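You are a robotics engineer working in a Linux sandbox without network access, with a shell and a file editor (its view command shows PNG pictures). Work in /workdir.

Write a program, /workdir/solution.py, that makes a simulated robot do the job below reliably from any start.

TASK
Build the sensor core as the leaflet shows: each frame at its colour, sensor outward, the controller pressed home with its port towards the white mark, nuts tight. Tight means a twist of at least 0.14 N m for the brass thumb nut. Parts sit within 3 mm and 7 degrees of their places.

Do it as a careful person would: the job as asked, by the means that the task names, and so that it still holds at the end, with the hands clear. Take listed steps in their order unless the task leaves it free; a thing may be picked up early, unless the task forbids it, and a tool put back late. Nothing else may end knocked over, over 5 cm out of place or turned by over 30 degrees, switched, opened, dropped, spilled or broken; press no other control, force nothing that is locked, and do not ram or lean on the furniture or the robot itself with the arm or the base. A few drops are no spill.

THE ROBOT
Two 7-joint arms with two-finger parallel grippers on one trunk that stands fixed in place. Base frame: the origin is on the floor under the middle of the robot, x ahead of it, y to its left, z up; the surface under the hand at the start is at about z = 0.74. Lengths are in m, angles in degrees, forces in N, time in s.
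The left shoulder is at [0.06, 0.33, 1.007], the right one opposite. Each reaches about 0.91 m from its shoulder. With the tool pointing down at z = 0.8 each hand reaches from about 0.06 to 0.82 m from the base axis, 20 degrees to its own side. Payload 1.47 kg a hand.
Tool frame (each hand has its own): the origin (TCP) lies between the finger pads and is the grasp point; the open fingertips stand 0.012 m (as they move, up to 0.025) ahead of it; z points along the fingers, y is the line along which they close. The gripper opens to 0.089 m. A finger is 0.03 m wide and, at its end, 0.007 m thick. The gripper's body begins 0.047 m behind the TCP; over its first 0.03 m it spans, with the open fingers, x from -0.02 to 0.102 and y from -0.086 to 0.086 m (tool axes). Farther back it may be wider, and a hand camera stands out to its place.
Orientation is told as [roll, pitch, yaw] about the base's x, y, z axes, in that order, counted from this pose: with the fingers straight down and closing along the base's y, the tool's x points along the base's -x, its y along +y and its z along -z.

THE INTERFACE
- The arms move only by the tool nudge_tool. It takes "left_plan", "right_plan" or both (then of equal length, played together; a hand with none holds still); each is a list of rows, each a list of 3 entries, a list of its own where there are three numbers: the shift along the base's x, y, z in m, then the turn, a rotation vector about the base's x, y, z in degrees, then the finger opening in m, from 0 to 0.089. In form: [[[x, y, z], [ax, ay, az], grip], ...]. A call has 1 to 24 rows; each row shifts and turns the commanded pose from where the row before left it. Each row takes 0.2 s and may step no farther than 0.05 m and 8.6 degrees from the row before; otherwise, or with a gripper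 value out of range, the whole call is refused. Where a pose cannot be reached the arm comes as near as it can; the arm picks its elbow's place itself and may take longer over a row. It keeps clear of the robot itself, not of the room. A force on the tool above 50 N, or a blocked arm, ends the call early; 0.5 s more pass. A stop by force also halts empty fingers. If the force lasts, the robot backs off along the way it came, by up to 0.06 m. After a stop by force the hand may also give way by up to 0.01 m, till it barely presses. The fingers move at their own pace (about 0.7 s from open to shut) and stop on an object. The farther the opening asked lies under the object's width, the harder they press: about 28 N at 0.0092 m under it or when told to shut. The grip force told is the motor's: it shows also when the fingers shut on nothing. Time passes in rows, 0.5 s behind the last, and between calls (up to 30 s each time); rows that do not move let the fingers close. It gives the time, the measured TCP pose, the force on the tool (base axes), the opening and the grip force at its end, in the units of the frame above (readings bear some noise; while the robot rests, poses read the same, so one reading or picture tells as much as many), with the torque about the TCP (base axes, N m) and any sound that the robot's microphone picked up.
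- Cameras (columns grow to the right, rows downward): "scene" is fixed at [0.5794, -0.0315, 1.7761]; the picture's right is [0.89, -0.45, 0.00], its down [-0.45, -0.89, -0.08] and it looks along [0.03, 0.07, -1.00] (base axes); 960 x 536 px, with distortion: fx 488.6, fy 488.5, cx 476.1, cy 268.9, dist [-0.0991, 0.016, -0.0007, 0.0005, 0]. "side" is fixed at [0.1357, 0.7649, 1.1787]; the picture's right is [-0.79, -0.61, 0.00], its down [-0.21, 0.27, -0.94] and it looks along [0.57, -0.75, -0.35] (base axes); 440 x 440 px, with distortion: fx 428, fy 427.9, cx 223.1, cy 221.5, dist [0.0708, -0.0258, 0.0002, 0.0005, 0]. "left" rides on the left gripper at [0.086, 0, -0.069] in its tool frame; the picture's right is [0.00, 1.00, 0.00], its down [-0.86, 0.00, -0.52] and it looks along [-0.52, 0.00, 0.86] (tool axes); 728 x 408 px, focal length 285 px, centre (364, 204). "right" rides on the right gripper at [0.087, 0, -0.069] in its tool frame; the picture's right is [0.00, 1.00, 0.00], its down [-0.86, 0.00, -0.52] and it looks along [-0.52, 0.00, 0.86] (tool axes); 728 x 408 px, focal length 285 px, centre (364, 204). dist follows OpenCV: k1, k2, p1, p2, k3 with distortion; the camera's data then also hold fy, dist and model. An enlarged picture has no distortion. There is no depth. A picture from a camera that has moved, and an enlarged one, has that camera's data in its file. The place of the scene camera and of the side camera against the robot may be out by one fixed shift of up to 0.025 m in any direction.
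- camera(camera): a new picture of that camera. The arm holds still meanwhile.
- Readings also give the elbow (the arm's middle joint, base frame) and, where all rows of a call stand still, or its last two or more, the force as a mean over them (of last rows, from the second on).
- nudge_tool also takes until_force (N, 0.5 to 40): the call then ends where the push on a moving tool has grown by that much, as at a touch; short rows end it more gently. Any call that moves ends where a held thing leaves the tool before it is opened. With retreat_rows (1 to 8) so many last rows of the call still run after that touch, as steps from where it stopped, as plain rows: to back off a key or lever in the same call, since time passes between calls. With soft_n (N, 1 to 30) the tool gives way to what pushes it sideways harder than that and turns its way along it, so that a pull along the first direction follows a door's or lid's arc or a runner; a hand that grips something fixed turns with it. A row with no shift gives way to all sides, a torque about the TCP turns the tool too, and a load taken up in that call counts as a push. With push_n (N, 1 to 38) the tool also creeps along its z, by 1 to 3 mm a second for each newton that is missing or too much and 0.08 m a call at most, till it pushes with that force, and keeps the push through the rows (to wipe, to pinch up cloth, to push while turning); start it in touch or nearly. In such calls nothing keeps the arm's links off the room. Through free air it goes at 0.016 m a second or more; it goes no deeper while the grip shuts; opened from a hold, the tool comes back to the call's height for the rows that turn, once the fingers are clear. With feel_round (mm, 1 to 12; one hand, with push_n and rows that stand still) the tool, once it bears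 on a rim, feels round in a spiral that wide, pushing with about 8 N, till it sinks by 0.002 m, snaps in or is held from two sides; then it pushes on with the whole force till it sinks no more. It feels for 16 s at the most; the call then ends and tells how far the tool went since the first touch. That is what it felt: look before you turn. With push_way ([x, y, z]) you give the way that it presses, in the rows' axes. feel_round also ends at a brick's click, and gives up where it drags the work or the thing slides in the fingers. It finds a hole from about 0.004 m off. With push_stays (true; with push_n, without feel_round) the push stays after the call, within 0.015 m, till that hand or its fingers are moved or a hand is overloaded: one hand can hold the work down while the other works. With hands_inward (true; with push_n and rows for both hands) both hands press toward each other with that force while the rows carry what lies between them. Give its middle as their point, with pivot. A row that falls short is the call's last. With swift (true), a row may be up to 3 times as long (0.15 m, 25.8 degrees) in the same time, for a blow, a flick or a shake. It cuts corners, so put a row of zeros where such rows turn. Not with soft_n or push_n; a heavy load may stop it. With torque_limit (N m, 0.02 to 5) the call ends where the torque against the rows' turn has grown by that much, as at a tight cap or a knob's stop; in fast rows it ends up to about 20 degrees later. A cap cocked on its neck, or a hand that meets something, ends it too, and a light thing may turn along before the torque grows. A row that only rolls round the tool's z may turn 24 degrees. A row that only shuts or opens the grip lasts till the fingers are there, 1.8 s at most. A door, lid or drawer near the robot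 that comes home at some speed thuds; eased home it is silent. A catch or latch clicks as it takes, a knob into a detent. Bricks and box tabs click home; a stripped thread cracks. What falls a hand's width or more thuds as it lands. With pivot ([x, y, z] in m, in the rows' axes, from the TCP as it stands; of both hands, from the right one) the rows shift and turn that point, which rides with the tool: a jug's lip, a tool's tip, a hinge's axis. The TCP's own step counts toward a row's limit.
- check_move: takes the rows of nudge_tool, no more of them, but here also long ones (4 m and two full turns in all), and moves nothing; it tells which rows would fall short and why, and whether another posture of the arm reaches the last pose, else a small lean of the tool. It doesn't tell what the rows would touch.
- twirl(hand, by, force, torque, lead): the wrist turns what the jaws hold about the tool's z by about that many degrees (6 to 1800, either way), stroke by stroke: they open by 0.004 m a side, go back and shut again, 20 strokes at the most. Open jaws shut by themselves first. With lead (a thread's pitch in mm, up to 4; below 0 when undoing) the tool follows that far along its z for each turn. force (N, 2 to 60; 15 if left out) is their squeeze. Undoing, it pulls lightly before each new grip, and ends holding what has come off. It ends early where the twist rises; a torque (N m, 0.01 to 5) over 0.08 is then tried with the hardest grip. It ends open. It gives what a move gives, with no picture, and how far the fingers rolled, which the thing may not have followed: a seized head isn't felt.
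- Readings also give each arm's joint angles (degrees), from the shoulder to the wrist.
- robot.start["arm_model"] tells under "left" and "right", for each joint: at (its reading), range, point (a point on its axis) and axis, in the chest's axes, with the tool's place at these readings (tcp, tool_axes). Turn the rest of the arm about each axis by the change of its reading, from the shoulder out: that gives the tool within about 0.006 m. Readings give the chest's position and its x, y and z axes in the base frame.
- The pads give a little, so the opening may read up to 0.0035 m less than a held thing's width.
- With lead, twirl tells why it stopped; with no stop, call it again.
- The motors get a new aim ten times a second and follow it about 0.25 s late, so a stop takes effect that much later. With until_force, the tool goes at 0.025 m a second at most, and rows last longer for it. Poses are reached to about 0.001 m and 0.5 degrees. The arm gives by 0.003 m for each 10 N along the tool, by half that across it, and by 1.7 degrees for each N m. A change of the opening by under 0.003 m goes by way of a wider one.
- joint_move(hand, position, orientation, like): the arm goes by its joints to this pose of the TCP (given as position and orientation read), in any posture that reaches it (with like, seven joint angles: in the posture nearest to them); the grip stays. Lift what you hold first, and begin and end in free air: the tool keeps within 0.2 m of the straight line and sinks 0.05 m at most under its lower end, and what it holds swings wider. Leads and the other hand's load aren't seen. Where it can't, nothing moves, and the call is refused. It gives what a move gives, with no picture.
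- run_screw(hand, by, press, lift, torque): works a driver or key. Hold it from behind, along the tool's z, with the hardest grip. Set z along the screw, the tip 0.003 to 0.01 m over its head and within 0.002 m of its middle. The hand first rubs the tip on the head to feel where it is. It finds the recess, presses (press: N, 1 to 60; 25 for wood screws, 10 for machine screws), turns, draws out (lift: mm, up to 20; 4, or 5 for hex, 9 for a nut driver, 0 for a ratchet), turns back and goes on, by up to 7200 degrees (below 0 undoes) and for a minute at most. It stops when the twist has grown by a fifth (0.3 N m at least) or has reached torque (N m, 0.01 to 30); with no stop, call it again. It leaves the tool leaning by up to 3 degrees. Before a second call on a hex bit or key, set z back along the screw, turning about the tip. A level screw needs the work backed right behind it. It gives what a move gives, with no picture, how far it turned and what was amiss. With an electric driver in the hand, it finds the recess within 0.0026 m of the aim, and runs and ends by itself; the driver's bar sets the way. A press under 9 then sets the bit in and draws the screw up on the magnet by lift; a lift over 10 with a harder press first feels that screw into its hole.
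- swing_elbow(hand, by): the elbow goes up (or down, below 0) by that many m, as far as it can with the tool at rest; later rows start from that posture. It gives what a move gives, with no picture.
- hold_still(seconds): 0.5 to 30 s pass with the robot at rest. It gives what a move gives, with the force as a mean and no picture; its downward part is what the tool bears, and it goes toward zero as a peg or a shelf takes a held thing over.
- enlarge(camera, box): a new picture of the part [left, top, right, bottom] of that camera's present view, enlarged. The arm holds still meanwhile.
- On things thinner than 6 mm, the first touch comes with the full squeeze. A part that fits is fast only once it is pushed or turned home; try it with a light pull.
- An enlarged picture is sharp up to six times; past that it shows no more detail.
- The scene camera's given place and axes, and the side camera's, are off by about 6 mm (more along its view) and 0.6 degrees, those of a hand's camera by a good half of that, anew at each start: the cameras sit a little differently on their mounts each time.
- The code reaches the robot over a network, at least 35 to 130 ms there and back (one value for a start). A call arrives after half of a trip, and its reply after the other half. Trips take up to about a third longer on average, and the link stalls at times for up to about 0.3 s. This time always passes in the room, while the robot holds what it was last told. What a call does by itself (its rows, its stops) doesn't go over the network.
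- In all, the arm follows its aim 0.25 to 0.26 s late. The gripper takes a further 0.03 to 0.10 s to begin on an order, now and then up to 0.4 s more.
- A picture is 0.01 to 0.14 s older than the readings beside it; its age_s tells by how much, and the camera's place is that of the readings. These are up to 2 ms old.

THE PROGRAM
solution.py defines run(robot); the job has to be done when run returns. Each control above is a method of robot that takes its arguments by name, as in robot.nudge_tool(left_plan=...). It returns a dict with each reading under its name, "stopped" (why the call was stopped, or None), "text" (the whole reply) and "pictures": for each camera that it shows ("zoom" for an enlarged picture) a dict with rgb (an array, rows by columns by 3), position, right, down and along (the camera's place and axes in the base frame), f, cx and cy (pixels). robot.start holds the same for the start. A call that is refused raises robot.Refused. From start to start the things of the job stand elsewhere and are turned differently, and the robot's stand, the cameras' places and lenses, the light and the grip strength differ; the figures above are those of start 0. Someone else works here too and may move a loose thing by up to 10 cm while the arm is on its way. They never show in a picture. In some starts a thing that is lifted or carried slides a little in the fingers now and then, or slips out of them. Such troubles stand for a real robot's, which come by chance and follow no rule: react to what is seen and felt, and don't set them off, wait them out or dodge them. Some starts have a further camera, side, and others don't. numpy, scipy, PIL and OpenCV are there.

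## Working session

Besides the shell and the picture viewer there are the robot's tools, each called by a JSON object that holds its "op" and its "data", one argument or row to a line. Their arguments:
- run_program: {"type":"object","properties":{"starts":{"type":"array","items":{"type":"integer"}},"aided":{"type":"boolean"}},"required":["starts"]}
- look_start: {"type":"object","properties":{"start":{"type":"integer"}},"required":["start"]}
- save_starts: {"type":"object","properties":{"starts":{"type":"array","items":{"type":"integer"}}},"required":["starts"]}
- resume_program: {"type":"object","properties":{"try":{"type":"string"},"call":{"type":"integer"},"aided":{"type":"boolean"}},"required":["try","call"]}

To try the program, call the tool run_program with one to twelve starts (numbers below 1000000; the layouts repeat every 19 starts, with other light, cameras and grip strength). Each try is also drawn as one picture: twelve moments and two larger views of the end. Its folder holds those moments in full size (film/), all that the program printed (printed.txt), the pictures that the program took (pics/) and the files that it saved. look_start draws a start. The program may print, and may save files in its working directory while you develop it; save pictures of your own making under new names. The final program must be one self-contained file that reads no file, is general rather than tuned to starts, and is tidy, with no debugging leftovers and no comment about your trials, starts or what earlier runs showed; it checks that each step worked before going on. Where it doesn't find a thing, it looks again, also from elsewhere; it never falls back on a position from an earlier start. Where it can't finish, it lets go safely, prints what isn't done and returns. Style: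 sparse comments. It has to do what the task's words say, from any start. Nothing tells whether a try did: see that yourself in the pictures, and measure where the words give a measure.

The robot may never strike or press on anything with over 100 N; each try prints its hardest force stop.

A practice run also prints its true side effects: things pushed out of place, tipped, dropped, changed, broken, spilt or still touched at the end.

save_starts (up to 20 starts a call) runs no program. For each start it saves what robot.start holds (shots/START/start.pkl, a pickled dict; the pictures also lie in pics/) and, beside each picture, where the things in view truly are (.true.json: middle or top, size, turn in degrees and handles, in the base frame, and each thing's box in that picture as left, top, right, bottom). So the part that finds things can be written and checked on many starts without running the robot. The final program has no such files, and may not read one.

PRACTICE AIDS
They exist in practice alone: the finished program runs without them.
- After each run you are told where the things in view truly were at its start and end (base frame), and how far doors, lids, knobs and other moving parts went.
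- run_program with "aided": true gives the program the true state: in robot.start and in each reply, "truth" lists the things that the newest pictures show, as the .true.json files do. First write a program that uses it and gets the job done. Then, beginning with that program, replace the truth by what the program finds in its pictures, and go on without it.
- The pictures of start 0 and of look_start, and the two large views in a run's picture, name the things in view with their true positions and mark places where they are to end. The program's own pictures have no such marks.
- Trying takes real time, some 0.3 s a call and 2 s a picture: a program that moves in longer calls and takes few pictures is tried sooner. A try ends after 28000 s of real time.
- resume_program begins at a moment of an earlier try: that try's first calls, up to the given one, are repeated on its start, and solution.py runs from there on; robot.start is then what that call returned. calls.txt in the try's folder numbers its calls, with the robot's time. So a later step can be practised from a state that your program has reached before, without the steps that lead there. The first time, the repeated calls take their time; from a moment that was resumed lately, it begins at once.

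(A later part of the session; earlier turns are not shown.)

{"op": "run_program", "data": {
  "starts": [1,2,3,4,6,8,9,10,12,13,14,15]
}}

```text
start 1: the program ran to its end; ended at 3108 s after 1865 calls; force stops 0; side effects: none; picture: runs/033_start1/film.png
truly, at the start (base frame, m): core base middle [0.59, -0.11, 0.793], turned -79.0 degrees; yellow sensor frame middle [0.422, 0.211, 0.786], turned 26.0 degrees; red sensor frame middle [0.442, 0.172, 0.786], turned 26.0 degrees; green sensor frame middle [0.461, 0.132, 0.786], turned 26.0 degrees; blue sensor frame middle [0.481, 0.093, 0.786], turned 26.0 degrees; black corner post middle [0.46, -0.167, 0.79], turned -98.0 degrees; black corner post middle [0.453, -0.215, 0.79], turned -98.0 degrees; black corner post middle [0.447, -0.262, 0.79], turned -98.0 degrees; black corner post middle [0.44, -0.31, 0.79], turned -98.0 degrees; orange battery pack middle [0.422, -0.02, 0.748], turned 81.0 degrees; drive motor middle [0.618, 0.012, 0.753], turned -180.0 degrees; green deck board middle [0.704, -0.345, 0.755], turned -94.0 degrees; top frame middle [0.62, 0.199, 0.755], turned 85.0 degrees; brass thumb nut middle [0.408, -0.16, 0.754], turned -98.0 degrees; brass thumb nut middle [0.611, -0.218, 0.746], turned -55.0 degrees; brass thumb nut middle [0.395, -0.255, 0.754], turned -98.0 degrees
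truly, at the end (base frame, m): core base middle [0.528, -0.061, 0.793], turned -34.0 degrees; yellow sensor frame middle [0.568, -0.089, 0.79], turned 56.0 degrees; red sensor frame middle [0.5, -0.102, 0.79], turned -34.0 degrees; green sensor frame middle [0.556, -0.02, 0.79], turned 146.0 degrees; blue sensor frame middle [0.487, -0.034, 0.79], turned -125.0 degrees; black corner post middle [0.593, -0.048, 0.79], turned -35.0 degrees; black corner post middle [0.516, 0.004, 0.79], turned -119.0 degrees; black corner post middle [0.462, -0.074, 0.79], turned -35.0 degrees; black corner post middle [0.54, -0.126, 0.79], turned -123.0 degrees; orange battery pack middle [0.517, -0.077, 0.756], turned -34.0 degrees; drive motor middle [0.539, -0.045, 0.761], turned 146.0 degrees; green deck board middle [0.528, -0.061, 0.785], turned -34.0 degrees; top frame middle [0.527, -0.061, 0.847], turned -34.0 degrees; brass thumb nut middle [0.463, -0.073, 0.841], turned -116.0 degrees; brass thumb nut middle [0.54, -0.126, 0.841], turned -70.0 degrees; brass thumb nut middle [0.515, 0.004, 0.841], turned -169.0 degrees
The sensor core is built.

start 2: the program ran to its end; ended at 3523 s after 1842 calls; force stops 0; side effects: none; picture: runs/033_start2/film.png
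truly, at the start (base frame, m): core base middle [0.541, 0.1, 0.793], turned -38.0 degrees; yellow sensor frame middle [0.496, 0.357, 0.786], turned -1.0 degrees; red sensor frame middle [0.495, 0.313, 0.786], turned -1.0 degrees; green sensor frame middle [0.494, 0.269, 0.786], turned -1.0 degrees; blue sensor frame middle [0.493, 0.225, 0.786], turned -1.0 degrees; black corner post middle [0.61, -0.098, 0.79], turned -89.0 degrees; black corner post middle [0.611, -0.146, 0.79], turned -89.0 degrees; black corner post middle [0.612, -0.194, 0.79], turned -89.0 degrees; black corner post middle [0.613, -0.242, 0.79], turned -89.0 degrees; orange battery pack middle [0.736, 0.08, 0.748], turned -20.0 degrees; drive motor middle [0.708, -0.085, 0.753], turned -171.0 degrees; green deck board middle [0.739, -0.168, 0.755], turned -62.0 degrees; top frame middle [0.732, 0.359, 0.755], turned 79.0 degrees; brass thumb nut middle [0.473, -0.061, 0.746], turned 61.0 degrees; brass thumb nut middle [0.512, -0.176, 0.746], turned -66.0 degrees; brass thumb nut middle [0.493, -0.241, 0.746], turned -93.0 degrees
truly, at the end (base frame, m): core base middle [0.528, 0.073, 0.793], turned -52.0 degrees; yellow sensor frame middle [0.559, 0.034, 0.79], turned 38.0 degrees; red sensor frame middle [0.489, 0.042, 0.79], turned -51.0 degrees; green sensor frame middle [0.567, 0.103, 0.79], turned 128.0 degrees; blue sensor frame middle [0.498, 0.111, 0.79], turned -142.0 degrees; black corner post middle [0.594, 0.065, 0.79], turned -52.0 degrees; black corner post middle [0.536, 0.138, 0.79], turned -138.0 degrees; black corner post middle [0.462, 0.081, 0.79], turned -143.0 degrees; black corner post middle [0.521, 0.007, 0.79], turned -141.0 degrees; orange battery pack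 middle [0.513, 0.061, 0.756], turned -52.0 degrees; drive motor middle [0.544, 0.085, 0.761], turned 128.0 degrees; green deck board middle [0.528, 0.073, 0.785], turned -51.0 degrees; top frame middle [0.528, 0.073, 0.847], turned -142.0 degrees; brass thumb nut middle [0.462, 0.08, 0.841], turned 180.0 degrees; brass thumb nut middle [0.52, 0.007, 0.841], turned 60.0 degrees; brass thumb nut middle [0.594, 0.065, 0.841], turned 44.0 degrees
GAVE UP battery out of real time
The sensor core is built.

start 3: the program ran to its end; ended at 2709 s after 1534 calls; force stops 0; side effects: none; picture: runs/033_start3/film.png
truly, at the start (base frame, m): core base middle [0.423, 0.124, 0.793], turned -79.0 degrees; yellow sensor frame middle [0.512, 0.404, 0.786], turned -2.0 degrees; red sensor frame middle [0.51, 0.36, 0.786], turned -2.0 degrees; green sensor frame middle [0.508, 0.316, 0.786], turned -2.0 degrees; blue sensor frame middle [0.507, 0.272, 0.786], turned -2.0 degrees; black corner post middle [0.581, -0.089, 0.79], turned -93.0 degrees; black corner post middle [0.578, -0.137, 0.79], turned -93.0 degrees; black corner post middle [0.576, -0.185, 0.79], turned -93.0 degrees; black corner post middle [0.574, -0.233, 0.79], turned -93.0 degrees; orange battery pack middle [0.481, -0.004, 0.748], turned -117.0 degrees; drive motor middle [0.557, 0.072, 0.753], turned -57.0 degrees; green deck board middle [0.732, -0.13, 0.755], turned -86.0 degrees; top frame middle [0.64, 0.347, 0.755], turned -91.0 degrees; brass thumb nut middle [0.421, -0.112, 0.746], turned -81.0 degrees; brass thumb nut middle [0.357, -0.077, 0.746], turned 173.0 degrees; brass thumb nut middle [0.416, -0.329, 0.746], turned -73.0 degrees
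truly, at the end (base frame, m): core base middle [0.422, 0.126, 0.793], turned -81.0 degrees; yellow sensor frame middle [0.429, 0.077, 0.79], turned 9.0 degrees; red sensor frame middle [0.373, 0.118, 0.79], turned -81.0 degrees; green sensor frame middle [0.471, 0.133, 0.79], turned 98.0 degrees; blue sensor frame middle [0.414, 0.175, 0.79], turned -171.0 degrees; black corner post middle [0.475, 0.087, 0.79], turned -170.0 degrees; black corner post middle [0.461, 0.18, 0.79], turned -82.0 degrees; black corner post middle [0.368, 0.165, 0.79], turned 99.0 degrees; black corner post middle [0.382, 0.073, 0.79], turned -82.0 degrees; orange battery pack middle [0.403, 0.123, 0.756], turned -82.0 degrees; drive motor middle [0.441, 0.129, 0.761], turned 100.0 degrees; green deck board middle [0.422, 0.126, 0.785], turned -81.0 degrees; top frame middle [0.422, 0.126, 0.847], turned -81.0 degrees; brass thumb nut middle [0.382, 0.073, 0.841], turned -51.0 degrees; brass thumb nut middle [0.368, 0.166, 0.841], turned 62.0 degrees; brass thumb nut middle [0.461, 0.18, 0.841], turned 115.0 degrees
The sensor core is built.

start 4: the program ran to its end; ended at 2062 s after 1335 calls; force stops 0; side effects: none; picture: runs/033_start4/film.png
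truly, at the start (base frame, m): core base middle [0.484, 0.067, 0.793], turned -154.0 degrees; yellow sensor frame middle [0.586, 0.351, 0.786], turned -28.0 degrees; red sensor frame middle [0.565, 0.312, 0.786], turned -28.0 degrees; green sensor frame middle [0.544, 0.274, 0.786], turned -28.0 degrees; blue sensor frame middle [0.523, 0.235, 0.786], turned -28.0 degrees; black corner post middle [0.619, -0.077, 0.79], turned -89.0 degrees; black corner post middle [0.621, -0.125, 0.79], turned -89.0 degrees; black corner post middle [0.622, -0.173, 0.79], turned -89.0 degrees; black corner post middle [0.623, -0.221, 0.79], turned -89.0 degrees; orange battery pack middle [0.697, -0.28, 0.748], turned -177.0 degrees; drive motor middle [0.695, 0.213, 0.753], turned 177.0 degrees; green deck board middle [0.755, -0.1, 0.755], turned -62.0 degrees; top frame middle [0.724, 0.31, 0.755], turned -96.0 degrees; brass thumb nut middle [0.413, -0.105, 0.746], turned -119.0 degrees; brass thumb nut middle [0.471, -0.197, 0.746], turned -129.0 degrees; brass thumb nut middle [0.539, -0.184, 0.75], turned 34.0 degrees
truly, at the end (base frame, m): core base middle [0.483, 0.066, 0.793], turned -154.0 degrees; yellow sensor frame middle [0.438, 0.045, 0.79], turned 116.0 degrees; red sensor frame middle [0.463, 0.111, 0.79], turned -155.0 degrees; green sensor frame middle [0.505, 0.022, 0.79], turned 26.0 degrees; blue sensor frame middle [0.528, 0.088, 0.79], turned -64.0 degrees; black corner post middle [0.461, 0.003, 0.79], turned 26.0 degrees; black corner post middle [0.546, 0.045, 0.79], turned -155.0 degrees; black corner post middle [0.506, 0.129, 0.79], turned 28.0 degrees; black corner post middle [0.42, 0.088, 0.79], turned 115.0 degrees; orange battery pack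 middle [0.475, 0.083, 0.756], turned -155.0 degrees; drive motor middle [0.492, 0.049, 0.761], turned 26.0 degrees; green deck board middle [0.483, 0.067, 0.785], turned -154.0 degrees; top frame middle [0.312, 0.148, 0.758], turned -124.0 degrees; brass thumb nut middle [0.413, -0.105, 0.746], turned -119.0 degrees; brass thumb nut middle [0.471, -0.197, 0.746], turned -129.0 degrees; brass thumb nut middle [0.539, -0.185, 0.75], turned 32.0 degrees
GAVE UP top frame out of real time
Stopped: out of real time.
Not done: top frame, nut, nut, nut, nut.

start 6: the program ran to its end; ended at 2087 s after 1315 calls; force stops 0; side effects: co top is still touched; picture: runs/033_start6/film.png
truly, at the start (base frame, m): core base middle [0.616, -0.027, 0.793], turned 97.0 degrees; yellow sensor frame middle [0.435, 0.25, 0.786], turned 35.0 degrees; red sensor frame middle [0.46, 0.214, 0.786], turned 35.0 degrees; green sensor frame middle [0.486, 0.177, 0.786], turned 35.0 degrees; blue sensor frame middle [0.511, 0.141, 0.786], turned 35.0 degrees; black corner post middle [0.631, -0.232, 0.79], turned -93.0 degrees; black corner post middle [0.629, -0.279, 0.79], turned -93.0 degrees; black corner post middle [0.626, -0.327, 0.79], turned -93.0 degrees; black corner post middle [0.624, -0.375, 0.79], turned -93.0 degrees; orange battery pack middle [0.415, -0.008, 0.748], turned 156.0 degrees; drive motor middle [0.655, 0.273, 0.753], turned 161.0 degrees; green deck board middle [0.757, -0.283, 0.755], turned -59.0 degrees; top frame middle [0.729, 0.147, 0.755], turned -94.0 degrees; brass thumb nut middle [0.573, -0.138, 0.746], turned 98.0 degrees; brass thumb nut middle [0.4, -0.16, 0.746], turned 117.0 degrees; brass thumb nut middle [0.574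, -0.325, 0.754], turned -93.0 degrees
truly, at the end (base frame, m): core base middle [0.571, 0.001, 0.793], turned 97.0 degrees; yellow sensor frame middle [0.565, 0.049, 0.79], turned -173.0 degrees; red sensor frame middle [0.62, 0.007, 0.79], turned 97.0 degrees; green sensor frame middle [0.523, -0.006, 0.79], turned 98.0 degrees; blue sensor frame middle [0.578, -0.048, 0.79], turned 8.0 degrees; black corner post middle [0.519, 0.041, 0.79], turned -175.0 degrees; black corner post middle [0.531, -0.052, 0.79], turned -178.0 degrees; black corner post middle [0.624, -0.04, 0.79], turned -171.0 degrees; black corner post middle [0.612, 0.053, 0.79], turned -167.0 degrees; orange battery pack middle [0.591, 0.004, 0.756], turned 97.0 degrees; drive motor middle [0.552, -0.002, 0.761], turned 97.0 degrees; green deck board middle [0.571, 0.001, 0.785], turned 97.0 degrees; top frame middle [0.195, -0.069, 0.728], turned -45.0 degrees; brass thumb nut middle [0.573, -0.138, 0.746], turned 98.0 degrees; brass thumb nut middle [0.4, -0.16, 0.746], turned 117.0 degrees; brass thumb nut middle [0.573, -0.325, 0.754], turned -93.0 degrees
GAVE UP top frame out of real time
Stopped: out of real time.
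Not done: top frame, nut, nut, nut, nut.

start 8: the program ran to its end; ended at 3884 s after 2231 calls; force stops 0; side effects: none; picture: runs/033_start8/film.png
truly, at the start (base frame, m): core base middle [0.445, 0.084, 0.793], turned 137.0 degrees; yellow sensor frame middle [0.452, 0.378, 0.786], turned -26.0 degrees; red sensor frame middle [0.433, 0.339, 0.786], turned -26.0 degrees; green sensor frame middle [0.414, 0.299, 0.786], turned -26.0 degrees; blue sensor frame middle [0.394, 0.26, 0.786], turned -26.0 degrees; black corner post middle [0.571, -0.045, 0.79], turned -86.0 degrees; black corner post middle [0.574, -0.093, 0.79], turned -86.0 degrees; black corner post middle [0.577, -0.141, 0.79], turned -86.0 degrees; black corner post middle [0.58, -0.188, 0.79], turned -86.0 degrees; orange battery pack middle [0.717, -0.033, 0.748], turned -39.0 degrees; drive motor middle [0.554, 0.51, 0.753], turned -77.0 degrees; green deck board middle [0.69, -0.139, 0.755], turned -64.0 degrees; top frame middle [0.652, 0.298, 0.755], turned -93.0 degrees; brass thumb nut middle [0.406, -0.115, 0.746], turned 28.0 degrees; brass thumb nut middle [0.392, -0.054, 0.746], turned -27.0 degrees; brass thumb nut middle [0.536, -0.136, 0.754], turned 162.0 degrees
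truly, at the end (base frame, m): core base middle [0.44, 0.081, 0.793], turned 138.0 degrees; yellow sensor frame middle [0.403, 0.113, 0.79], turned -132.0 degrees; red sensor frame middle [0.472, 0.117, 0.79], turned 137.0 degrees; green sensor frame middle [0.406, 0.044, 0.79], turned 138.0 degrees; blue sensor frame middle [0.476, 0.047, 0.79], turned 47.0 degrees; black corner post middle [0.373, 0.077, 0.79], turned -132.0 degrees; black corner post middle [0.442, 0.014, 0.79], turned -132.0 degrees; black corner post middle [0.505, 0.084, 0.79], turned 53.0 degrees; black corner post middle [0.436, 0.147, 0.79], turned -42.0 degrees; orange battery pack middle [0.452, 0.094, 0.756], turned 138.0 degrees; drive motor middle [0.426, 0.066, 0.761], turned 137.0 degrees; green deck board middle [0.439, 0.081, 0.785], turned 138.0 degrees; top frame middle [0.439, 0.081, 0.847], turned 138.0 degrees; brass thumb nut middle [0.373, 0.078, 0.841], turned -74.0 degrees; brass thumb nut middle [0.443, 0.014, 0.841], turned 178.0 degrees; brass thumb nut middle [0.436, 0.147, 0.841], turned -166.0 degrees
The sensor core is built.

start 9: the program ran to its end; ended at 1628 s after 1079 calls; force stops 0; side effects: none; picture: runs/033_start9/film.png
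truly, at the start (base frame, m): core base middle [0.568, 0.082, 0.793], turned 17.0 degrees; yellow sensor frame middle [0.595, 0.348, 0.786], turned -16.0 degrees; red sensor frame middle [0.583, 0.306, 0.786], turned -16.0 degrees; green sensor frame middle [0.57, 0.264, 0.786], turned -16.0 degrees; blue sensor frame middle [0.558, 0.222, 0.786], turned -16.0 degrees; black corner post middle [0.629, -0.147, 0.79], turned -87.0 degrees; black corner post middle [0.632, -0.195, 0.79], turned -87.0 degrees; black corner post middle [0.635, -0.243, 0.79], turned -87.0 degrees; black corner post middle [0.638, -0.291, 0.79], turned -87.0 degrees; orange battery pack middle [0.767, 0.164, 0.748], turned -41.0 degrees; drive motor middle [0.578, 0.471, 0.753], turned 88.0 degrees; green deck board middle [0.716, -0.146, 0.755], turned -86.0 degrees; top frame middle [0.743, 0.345, 0.755], turned 14.0 degrees; brass thumb nut middle [0.683, -0.011, 0.746], turned -148.0 degrees; brass thumb nut middle [0.589, -0.128, 0.754], turned 121.0 degrees; brass thumb nut middle [0.394, -0.136, 0.746], turned 176.0 degrees
truly, at the end (base frame, m): core base middle [0.538, 0.049, 0.793], turned 17.0 degrees; yellow sensor frame middle [0.585, 0.064, 0.79], turned -73.0 degrees; red sensor frame middle [0.553, 0.002, 0.79], turned 17.0 degrees; green sensor frame middle [0.524, 0.097, 0.79], turned 17.0 degrees; blue sensor frame middle [0.492, 0.035, 0.79], turned -73.0 degrees; black corner post middle [0.57, 0.108, 0.79], turned -74.0 degrees; black corner post middle [0.48, 0.081, 0.79], turned -72.0 degrees; black corner post middle [0.507, -0.009, 0.79], turned -167.0 degrees; black corner post middle [0.597, 0.018, 0.79], turned -73.0 degrees; orange battery pack middle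 [0.544, 0.031, 0.756], turned 16.0 degrees; drive motor middle [0.533, 0.068, 0.761], turned -164.0 degrees; green deck board middle [0.538, 0.049, 0.785], turned 17.0 degrees; top frame middle [0.301, 0.116, 0.755], turned 117.0 degrees; brass thumb nut middle [0.683, -0.011, 0.746], turned -148.0 degrees; brass thumb nut middle [0.589, -0.129, 0.754], turned 121.0 degrees; brass thumb nut middle [0.394, -0.136, 0.746], turned 176.0 degrees
GAVE UP top frame out of real time
Stopped: out of real time.
Not done: top frame, nut, nut, nut, nut.

start 10: the program ran to its end; ended at 2308 s after 1362 calls; force stops 0; side effects: none; picture: runs/033_start10/film.png
truly, at the start (base frame, m): core base middle [0.569, 0.068, 0.793], turned 176.0 degrees; yellow sensor frame middle [0.452, 0.384, 0.786], turned 9.0 degrees; red sensor frame middle [0.459, 0.341, 0.786], turned 9.0 degrees; green sensor frame middle [0.466, 0.297, 0.786], turned 9.0 degrees; blue sensor frame middle [0.473, 0.254, 0.786], turned 9.0 degrees; black corner post middle [0.586, -0.108, 0.79], turned -99.0 degrees; black corner post middle [0.579, -0.155, 0.79], turned -99.0 degrees; black corner post middle [0.571, -0.203, 0.79], turned -99.0 degrees; black corner post middle [0.564, -0.25, 0.79], turned -99.0 degrees; orange battery pack middle [0.752, -0.255, 0.748], turned 147.0 degrees; drive motor middle [0.445, 0.11, 0.753], turned -175.0 degrees; green deck board middle [0.695, -0.128, 0.755], turned -120.0 degrees; top frame middle [0.661, 0.263, 0.755], turned -46.0 degrees; brass thumb nut middle [0.415, -0.109, 0.746], turned 84.0 degrees; brass thumb nut middle [0.415, -0.049, 0.746], turned -73.0 degrees; brass thumb nut middle [0.52, -0.195, 0.754], turned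 -99.0 degrees
truly, at the end (base frame, m): core base middle [0.548, 0.05, 0.793], turned -139.0 degrees; yellow sensor frame middle [0.511, 0.017, 0.79], turned -49.0 degrees; red sensor frame middle [0.516, 0.087, 0.79], turned -139.0 degrees; green sensor frame middle [0.581, 0.013, 0.79], turned 41.0 degrees; blue sensor frame middle [0.586, 0.082, 0.79], turned 131.0 degrees; black corner post middle [0.544, -0.017, 0.79], turned -139.0 degrees; black corner post middle [0.615, 0.045, 0.79], turned -138.0 degrees; black corner post middle [0.553, 0.116, 0.79], turned -137.0 degrees; black corner post middle [0.482, 0.055, 0.79], turned -50.0 degrees; orange battery pack middle [0.536, 0.064, 0.756], turned -139.0 degrees; drive motor middle [0.562, 0.035, 0.761], turned -139.0 degrees; green deck board middle [0.549, 0.05, 0.785], turned -139.0 degrees; top frame middle [0.548, 0.05, 0.847], turned 41.0 degrees; brass thumb nut middle [0.615, 0.046, 0.841], turned 55.0 degrees; brass thumb nut middle [0.482, 0.054, 0.841], turned -55.0 degrees; brass thumb nut middle [0.553, 0.116, 0.841], turned -43.0 degrees
The sensor core is built.

start 12: the program ran to its end; ended at 1662 s after 1119 calls; force stops 0; side effects: co top was dropped, not set down; co motor was dropped, not set down; picture: runs/033_start12/film.png
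truly, at the start (base frame, m): core base middle [0.602, 0.02, 0.793], turned -87.0 degrees; yellow sensor frame middle [0.488, 0.343, 0.786], turned 21.0 degrees; red sensor frame middle [0.504, 0.302, 0.786], turned 21.0 degrees; green sensor frame middle [0.52, 0.261, 0.786], turned 21.0 degrees; blue sensor frame middle [0.536, 0.22, 0.786], turned 21.0 degrees; black corner post middle [0.611, -0.153, 0.79], turned -90.0 degrees; black corner post middle [0.611, -0.201, 0.79], turned -90.0 degrees; black corner post middle [0.611, -0.249, 0.79], turned -90.0 degrees; black corner post middle [0.611, -0.297, 0.79], turned -90.0 degrees; orange battery pack middle [0.466, -0.025, 0.748], turned 172.0 degrees; drive motor middle [0.707, -0.136, 0.753], turned -64.0 degrees; green deck board middle [0.761, -0.231, 0.755], turned -101.0 degrees; top frame middle [0.718, 0.252, 0.755], turned -110.0 degrees; brass thumb nut middle [0.376, -0.091, 0.746], turned 37.0 degrees; brass thumb nut middle [0.529, -0.241, 0.75], turned -128.0 degrees; brass thumb nut middle [0.499, -0.16, 0.746], turned 59.0 degrees
truly, at the end (base frame, m): core base middle [0.502, 0.079, 0.793], turned -103.0 degrees; yellow sensor frame middle [0.491, 0.031, 0.79], turned -13.0 degrees; red sensor frame middle [0.455, 0.09, 0.79], turned -104.0 degrees; green sensor frame middle [0.55, 0.068, 0.79], turned 77.0 degrees; blue sensor frame middle [0.514, 0.127, 0.79], turned 167.0 degrees; black corner post middle [0.537, 0.023, 0.79], turned -103.0 degrees; black corner post middle [0.559, 0.114, 0.79], turned -104.0 degrees; black corner post middle [0.468, 0.136, 0.79], turned 81.0 degrees; black corner post middle [0.446, 0.044, 0.79], turned 75.0 degrees; orange battery pack middle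 [0.484, 0.083, 0.756], turned -103.0 degrees; drive motor middle [0.521, 0.075, 0.761], turned -102.0 degrees; green deck board middle [0.503, 0.079, 0.785], turned -103.0 degrees; top frame middle [0.353, -0.045, 0.755], turned -64.0 degrees; brass thumb nut middle [0.376, -0.091, 0.746], turned 37.0 degrees; brass thumb nut middle [0.527, -0.237, 0.75], turned -125.0 degrees; brass thumb nut middle [0.499, -0.16, 0.746], turned 59.0 degrees
GAVE UP top frame out of real time
Stopped: out of real time.
Not done: top frame, nut, nut, nut, nut.

start 13: the program ran to its end; ended at 3206 s after 1887 calls; force stops 0; side effects: none; picture: runs/033_start13/film.png
truly, at the start (base frame, m): core base middle [0.497, 0.036, 0.793], turned -132.0 degrees; yellow sensor frame middle [0.497, 0.362, 0.786], turned 6.0 degrees; red sensor frame middle [0.501, 0.318, 0.786], turned 6.0 degrees; green sensor frame middle [0.506, 0.275, 0.786], turned 6.0 degrees; blue sensor frame middle [0.51, 0.231, 0.786], turned 6.0 degrees; black corner post middle [0.579, -0.123, 0.79], turned -86.0 degrees; black corner post middle [0.582, -0.171, 0.79], turned -86.0 degrees; black corner post middle [0.586, -0.219, 0.79], turned -86.0 degrees; black corner post middle [0.59, -0.267, 0.79], turned -86.0 degrees; orange battery pack middle [0.663, -0.34, 0.748], turned -48.0 degrees; drive motor middle [0.708, -0.096, 0.753], turned 21.0 degrees; green deck board middle [0.698, -0.208, 0.755], turned -106.0 degrees; top frame middle [0.64, 0.274, 0.755], turned -85.0 degrees; brass thumb nut middle [0.358, -0.012, 0.746], turned -58.0 degrees; brass thumb nut middle [0.454, -0.151, 0.746], turned 73.0 degrees; brass thumb nut middle [0.545, -0.204, 0.754], turned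 -73.0 degrees
truly, at the end (base frame, m): core base middle [0.496, 0.033, 0.793], turned -133.0 degrees; yellow sensor frame middle [0.463, -0.003, 0.79], turned -43.0 degrees; red sensor frame middle [0.46, 0.066, 0.79], turned -133.0 degrees; green sensor frame middle [0.532, -0.001, 0.79], turned 47.0 degrees; blue sensor frame middle [0.529, 0.068, 0.79], turned 137.0 degrees; black corner post middle [0.498, -0.034, 0.79], turned -133.0 degrees; black corner post middle [0.562, 0.035, 0.79], turned 46.0 degrees; black corner post middle [0.494, 0.099, 0.79], turned -136.0 degrees; black corner post middle [0.43, 0.031, 0.79], turned -44.0 degrees; orange battery pack middle [0.482, 0.046, 0.756], turned -133.0 degrees; drive motor middle [0.509, 0.019, 0.761], turned -133.0 degrees; green deck board middle [0.496, 0.033, 0.785], turned -133.0 degrees; top frame middle [0.496, 0.033, 0.847], turned -133.0 degrees; brass thumb nut middle [0.562, 0.035, 0.841], turned 94.0 degrees; brass thumb nut middle [0.429, 0.031, 0.841], turned 11.0 degrees; brass thumb nut middle [0.498, -0.034, 0.841], turned 54.0 degrees
The sensor core is built.

start 14: the program ran to its end; ended at 2583 s after 1500 calls; force stops 0; side effects: none; picture: runs/033_start14/film.png
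truly, at the start (base frame, m): core base middle [0.5, 0.157, 0.793], turned 50.0 degrees; yellow sensor frame middle [0.594, 0.417, 0.786], turned -32.0 degrees; red sensor frame middle [0.57, 0.38, 0.786], turned -32.0 degrees; green sensor frame middle [0.547, 0.342, 0.786], turned -32.0 degrees; blue sensor frame middle [0.524, 0.305, 0.786], turned -32.0 degrees; black corner post middle [0.617, -0.056, 0.79], turned -81.0 degrees; black corner post middle [0.624, -0.104, 0.79], turned -81.0 degrees; black corner post middle [0.631, -0.151, 0.79], turned -81.0 degrees; black corner post middle [0.638, -0.199, 0.79], turned -81.0 degrees; orange battery pack middle [0.676, 0.092, 0.748], turned 6.0 degrees; drive motor middle [0.753, 0.31, 0.753], turned 165.0 degrees; green deck board middle [0.765, -0.132, 0.755], turned -103.0 degrees; top frame middle [0.741, 0.412, 0.755], turned -89.0 degrees; brass thumb nut middle [0.462, -0.011, 0.746], turned -91.0 degrees; brass thumb nut middle [0.59, -0.139, 0.754], turned 163.0 degrees; brass thumb nut middle [0.434, -0.067, 0.746], turned 88.0 degrees
truly, at the end (base frame, m): core base middle [0.481, 0.13, 0.793], turned 49.0 degrees; yellow sensor frame middle [0.513, 0.168, 0.79], turned -40.0 degrees; red sensor frame middle [0.518, 0.099, 0.79], turned 50.0 degrees; green sensor frame middle [0.443, 0.163, 0.79], turned -131.0 degrees; blue sensor frame middle [0.448, 0.094, 0.79], turned -40.0 degrees; black corner post middle [0.476, 0.197, 0.79], turned -43.0 degrees; black corner post middle [0.414, 0.126, 0.79], turned 49.0 degrees; black corner post middle [0.486, 0.065, 0.79], turned -133.0 degrees; black corner post middle [0.547, 0.136, 0.79], turned 47.0 degrees; orange battery pack middle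 [0.495, 0.118, 0.756], turned 49.0 degrees; drive motor middle [0.466, 0.143, 0.761], turned 50.0 degrees; green deck board middle [0.48, 0.13, 0.785], turned 49.0 degrees; top frame middle [0.48, 0.13, 0.847], turned -40.0 degrees; brass thumb nut middle [0.547, 0.136, 0.841], turned -1.0 degrees; brass thumb nut middle [0.414, 0.125, 0.841], turned 131.0 degrees; brass thumb nut middle [0.486, 0.064, 0.841], turned 26.0 degrees
The sensor core is built.

start 15: the program ran to its end; ended at 3315 s after 2207 calls; force stops 0; side effects: none; picture: runs/033_start15/film.png
truly, at the start (base frame, m): core base middle [0.525, 0.115, 0.793], turned -117.0 degrees; yellow sensor frame middle [0.518, 0.385, 0.786], turned 4.0 degrees; red sensor frame middle [0.521, 0.341, 0.786], turned 4.0 degrees; green sensor frame middle [0.523, 0.297, 0.786], turned 4.0 degrees; blue sensor frame middle [0.526, 0.253, 0.786], turned 4.0 degrees; black corner post middle [0.567, -0.139, 0.79], turned -83.0 degrees; black corner post middle [0.572, -0.187, 0.79], turned -83.0 degrees; black corner post middle [0.578, -0.234, 0.79], turned -83.0 degrees; black corner post middle [0.584, -0.282, 0.79], turned -83.0 degrees; orange battery pack middle [0.344, -0.035, 0.748], turned 4.0 degrees; drive motor middle [0.657, 0.198, 0.753], turned 63.0 degrees; green deck board middle [0.664, -0.164, 0.755], turned -74.0 degrees; top frame middle [0.675, 0.442, 0.755], turned -38.0 degrees; brass thumb nut middle [0.393, 0.086, 0.746], turned -115.0 degrees; brass thumb nut middle [0.516, -0.009, 0.746], turned -112.0 degrees; brass thumb nut middle [0.586, -0.038, 0.746], turned 14.0 degrees
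truly, at the end (base frame, m): core base middle [0.515, 0.083, 0.793], turned -161.0 degrees; yellow sensor frame middle [0.468, 0.066, 0.79], turned -71.0 degrees; red sensor frame middle [0.5, 0.129, 0.79], turned -161.0 degrees; green sensor frame middle [0.531, 0.036, 0.79], turned 19.0 degrees; blue sensor frame middle [0.562, 0.099, 0.79], turned 109.0 degrees; black corner post middle [0.485, 0.023, 0.79], turned -161.0 degrees; black corner post middle [0.574, 0.054, 0.79], turned -163.0 degrees; black corner post middle [0.545, 0.142, 0.79], turned -161.0 degrees; black corner post middle [0.456, 0.112, 0.79], turned 14.0 degrees; orange battery pack middle [0.508, 0.101, 0.756], turned -161.0 degrees; drive motor middle [0.521, 0.065, 0.761], turned 19.0 degrees; green deck board middle [0.515, 0.083, 0.785], turned -161.0 degrees; top frame middle [0.515, 0.082, 0.847], turned -161.0 degrees; brass thumb nut middle [0.393, 0.086, 0.746], turned -115.0 degrees; brass thumb nut middle [0.516, -0.015, 0.746], turned -109.0 degrees; brass thumb nut middle [0.485, 0.023, 0.841], turned 139.0 degrees
GAVE UP nut out of real time
GAVE UP nut trying again did not help
GAVE UP nut trying again did not help
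The sensor core is built.
```

```bash
cd /workdir && ls && wc -l src/*.py && cat rnd.py s9.py && cat lg
```

```text
__pycache__
audit.pkl
cal0.py
calL3.pkl
calR3.pkl
calx.pkl
dbg.py
dev.py
e1.py
e19.py
e20.py
e21.py
e22.py
e23.py
e24.py
e25.py
e26.py
e27.py
e28.py
e29.py
e30.py
e31.py
e32.py
ed.py
fake.py
final_027.py
ims.py
lg
lib0.py
lint.py
mc.py
meas.py
mk
mkx
mont.py
motors.pkl
mounts3.pkl
ortho.py
p.txt
parts3.pkl
pics
poses50.pkl
pz.py
pz2.py
r3.pkl
rnd.py
runs
s1.py
s2.py
s3.py
s4.py
s5.py
s6.py
s7.py
s8.py
s9.py
sbase.py
sc.py
shots
slips.py
solution.py
src
src_018
src_019
src_021
src_021pre
src_023
src_025
src_026
src_027
src_v1
st.py
start0
t1.py
t10.py
t11.py
t12.py
t13.py
t14.py
t15.py
t16.py
t17.py
t18.py
t19.py
t2.py
t20.py
t21.py
t22.py
t23.py
t24.py
t25.py
t26.py
t27.py
t28.py
t29.py
t3.py
t30.py
t31.py
t32.py
t33.py
t34.py
t35.py
t36.py
t37.py
t38.py
t39.py
t4.py
t40.py
t41.py
t42.py
t43.py
t44.py
t45.py
t46.py
t47.py
t48.py
t49.py
t5.py
t50.py
t51.py
t52.py
t53.py
t54.py
t55.py
t56.py
t57.py
t58.py
t59.py
t6.py
t7.py
t8.py
t9.py
truth.py
v
worlds.pkl
worlds.py
x1.py
x2.py
x3.py
x4.py
x5.py
   261 src/a_geom.py
   232 src/b_models.py
   304 src/c_vision.py
   260 src/d_arm.py
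   278 src/e_kinds.py
   421 src/f_bench.py
   371 src/g_hands.py
   415 src/h_build.py
  2542 total

def stress(b, chance, flips, total=2900, each=520, seed=0):
    rng, dropped = np.random.default_rng(seed + int(abs(b.robot.start["right_position"][1]) * 1e4)), []
    chosen, persist0 = list(STEPS), b.persist
    b.left = lambda: [s for s in chosen if s not in b.done]
    def flip(step):
        kind = step.kind; rests, target0 = kind.rests, b.target
        over = next(r for r in rests if r[2, 2] < -0.99)
        kind.rests, b.target = [over] + [r for r in rests if r is not over], lambda *a: None
        try:
            for _ in range(4):
                thing = b.find(kind)
                if thing.T[2, 2] < -0.9:
                    break
                try:
                    grasp = b.choose(thing, step); b.pick(thing, grasp); b.lift(grasp.arm); b.set_down(grasp.arm)
                except Trouble as t:
                    note("FLIP trouble", t); b.recover(lambda thing: True)
        finally:
            kind.rests, b.target = rests, target0
        note("FLIPPED", thing)
    def persist(action, *args, **kw):
        if action != b.attempt:
            return persist0(action, *args, **kw)
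        _D["step"] = args[0]
        try:
            _D["limit"] = min(total, time.time() - _D["t0"] + each)
            if args[0].kind.name in flips and rng.random() < flips[args[0].kind.name]:
                flip(args[0])
            persist0(action, *args, tries=24)
        except Lost as e:
            note("GAVE UP", e)
            print("GAVE UP", args[0].kind.name, e)
            if time.time() - _D["t0"] > total or args[0].kind in (DECK, POSTS, TOP): raise
            chosen.remove(args[0]); b.finish()
    b.persist = persist
    lift0 = b.lift
    def lift(arm, height=0.025):
        lift0(arm, height)
        todo = []
        if arm.load is not b.core and rng.random() < chance.get(arm.load.kind.name.split()[0], chance[""]) and dropped.count(_D["step"]) < 2:
            way, r = norm((b.core.middle - arm.load.middle)[:2]), rng.random()
            todo = [(rng.uniform(0.15, 1), 0) if r < 0.45 else (1, rng.uniform(0.005, max(0.01, way - 0.05))) if r < 0.92 else ("hover", 0)]
            dropped.append(_D["step"])
        target = todo and todo[0] and todo[0][0] in ("hover", "near") and b.target(hold_of(arm), arm.load, _D["step"])
        if todo and todo[0] and todo[0][0] in ("hover", "near") and not target:
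            return
        spec = todo.pop(0) if todo else None
        if target:
            hover = lifted(b.core.T @ target[1] @ inv(arm.held), _D["step"].entry * MM + 0.016)
            way = unit((arm.aim - hover)[:3, 3] * (1, 1, 0))
            if spec[0] == "hover":
                b.travel(arm, hover); rows = arm.rows(arm.aim, [arm.aim])
            else:
                b.travel(arm, b.above_all(arm, shifted(hover, way * (spec[1] + 0.04))))
                rows = arm.rows(arm.aim, arm.line(arm.aim, shifted(arm.aim, way * -0.05), 0.015))
            for r in rows[-3:]: r[2] = arm.pinch.width * MM + 0.005
            arm.play(rows); b.robot.hold_still(seconds=1); arm.fingers(0)
            note("DROPPED", spec, arm.gap)
            b.check_hold(arm)
        elif spec:
            up, far = spec
            top = b.above_all(arm, arm.aim)
            top = lifted(arm.aim, (top - arm.aim)[2, 3] * (1 if up == "core" else up))
            rows = arm.rows(arm.aim, arm.line(arm.aim, top, 0.02))
            if up == "core":
                arm.play(rows); b.check_hold(arm)
                goal = shifted(arm.aim, (apply(b.core.T, np.r_[far, 0] * MM) - arm.load.middle) * (1, 1, 0))
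                b.travel(arm, goal)
                rows = arm.rows(arm.aim, [arm.aim])
            elif far:
                arm.play(rows); b.check_hold(arm)
                way = unit((b.core.middle - arm.load.middle) * (1, 1, 0))
                rows = arm.rows(arm.aim, arm.line(arm.aim, shifted(arm.aim, way * (far + 0.07)), 0.035))
            for r in rows[-3 if far else -2:]: r[2] = arm.pinch.width * MM + 0.005
            arm.play(rows)
            b.robot.hold_still(seconds=1)
            arm.fingers(0)
            note("DROPPED", spec, arm.gap)
            b.check_hold(arm)
    b.lift = lift

_print = print
def print(*w):
    note("PRINT", *w) if str(w[0]).startswith("Also") else None
    if not str(w[0]).startswith(("Trying", "Also")): _print(*w)

def stress(b, chance, flips, total=2900, each=520, seed=0):
    rng, dropped = np.random.default_rng(seed + int(abs(b.robot.start["right_position"][1]) * 1e4)), []
    chosen, persist0 = list(STEPS), b.persist
    b.left = lambda: [s for s in chosen if s not in b.done]
    def flip(step):
        kind = step.kind; rests, target0 = kind.rests, b.target
        over = next(r for r in rests if r[2, 2] < -0.99)
        kind.rests, b.target = [over] + [r for r in rests if r is not over], lambda *a: None
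        try:
            for _ in range(4):
                thing = b.find(kind)
                if thing.T[2, 2] < -0.9:
                    break
                try:
                    grasp = b.choose(thing, step); b.pick(thing, grasp); b.lift(grasp.arm); b.set_down(grasp.arm)
                except Trouble as t:
                    note("FLIP trouble", t); b.recover(lambda thing: True)
        finally:
            kind.rests, b.target = rests, target0
        note("FLIPPED", thing)
    def persist(action, *args, **kw):
        if action != b.attempt:
            return persist0(action, *args, **kw)
        _D["step"] = args[0]
        try:
            _D["limit"] = min(total, time.time() - _D["t0"] + each)
            if args[0].kind.name in flips and rng.random() < flips[args[0].kind.name]:
                flip(args[0])
            persist0(action, *args, tries=24)
        except Lost as e:
            note("GAVE UP", e)
            print("GAVE UP", args[0].kind.name, e)
            if time.time() - _D["t0"] > total or args[0].kind in (DECK, POSTS, TOP): raise
            chosen.remove(args[0]); b.finish()
    b.persist = persist
    lift0 = b.lift
    def lift(arm, height=0.025):
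        lift0(arm, height)
        todo = []
        if arm.load is not b.core and rng.random() < chance.get(arm.load.kind.name.split()[0], chance[""]) and dropped.count(_D["step"]) < 2:
            way, r = norm((b.core.middle - arm.load.middle)[:2]), rng.random()
            todo = [(rng.uniform(0.15, 1), 0) if r < 0.45 else (1, rng.uniform(0.005, max(0.01, way - 0.05))) if r < 0.92 else ("hover", 0)]
            dropped.append(_D["step"])
        target = todo and todo[0] and todo[0][0] in ("hover", "near") and b.target(hold_of(arm), arm.load, _D["step"])
        if todo and todo[0] and todo[0][0] in ("hover", "near") and not target:
            return
        spec = todo.pop(0) if todo else None
        if target:
            hover = lifted(b.core.T @ target[1] @ inv(arm.held), _D["step"].entry * MM + 0.016)
            way = unit((arm.aim - hover)[:3, 3] * (1, 1, 0))
            if spec[0] == "hover":
                b.travel(arm, hover); rows = arm.rows(arm.aim, [arm.aim])
            else:
                b.travel(arm, b.above_all(arm, shifted(hover, way * (spec[1] + 0.04))))
                rows = arm.rows(arm.aim, arm.line(arm.aim, shifted(arm.aim, way * -0.05), 0.015))
            for r in rows[-3:]: r[2] = arm.pinch.width * MM + 0.005
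            arm.play(rows); b.robot.hold_still(seconds=1); arm.fingers(0)
            note("DROPPED", spec, arm.gap)
            b.check_hold(arm)
        elif spec:
            up, far = spec
            top = b.above_all(arm, arm.aim)
            top = lifted(arm.aim, (top - arm.aim)[2, 3] * (1 if up == "core" else up))
            rows = arm.rows(arm.aim, arm.line(arm.aim, top, 0.02))
            if up == "core":
                arm.play(rows); b.check_hold(arm)
                goal = shifted(arm.aim, (apply(b.core.T, np.r_[far, 0] * MM) - arm.load.middle) * (1, 1, 0))
                b.travel(arm, goal)
                rows = arm.rows(arm.aim, [arm.aim])
            elif far:
                arm.play(rows); b.check_hold(arm)
                way = unit((b.core.middle - arm.load.middle) * (1, 1, 0))
                rows = arm.rows(arm.aim, arm.line(arm.aim, shifted(arm.aim, way * (far + 0.07)), 0.035))
            for r in rows[-3 if far else -2:]: r[2] = arm.pinch.width * MM + 0.005
            arm.play(rows)
            b.robot.hold_still(seconds=1)
            arm.fingers(0)
            note("DROPPED", spec, arm.gap)
            b.check_hold(arm)
    b.lift = lift

_print = print
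def print(*w):
    note("PRINT", *w) if str(w[0]).startswith("Also") else None
    if not str(w[0]).startswith(("Trying", "Also")): _print(*w)
def only(b): stress(b, {"": 0.28, "top": 0.5, "motor": 0.5, "battery": 0.4, "deck": 0.4, "controller": 0.4}, {"top frame": 0.3})
#!/bin/bash
grep -v "^\S* #\S*   \(feel\|slide\|peck\|plug\|bear\|nut\)\|SOUND stopped" runs/$1/log.txt
```

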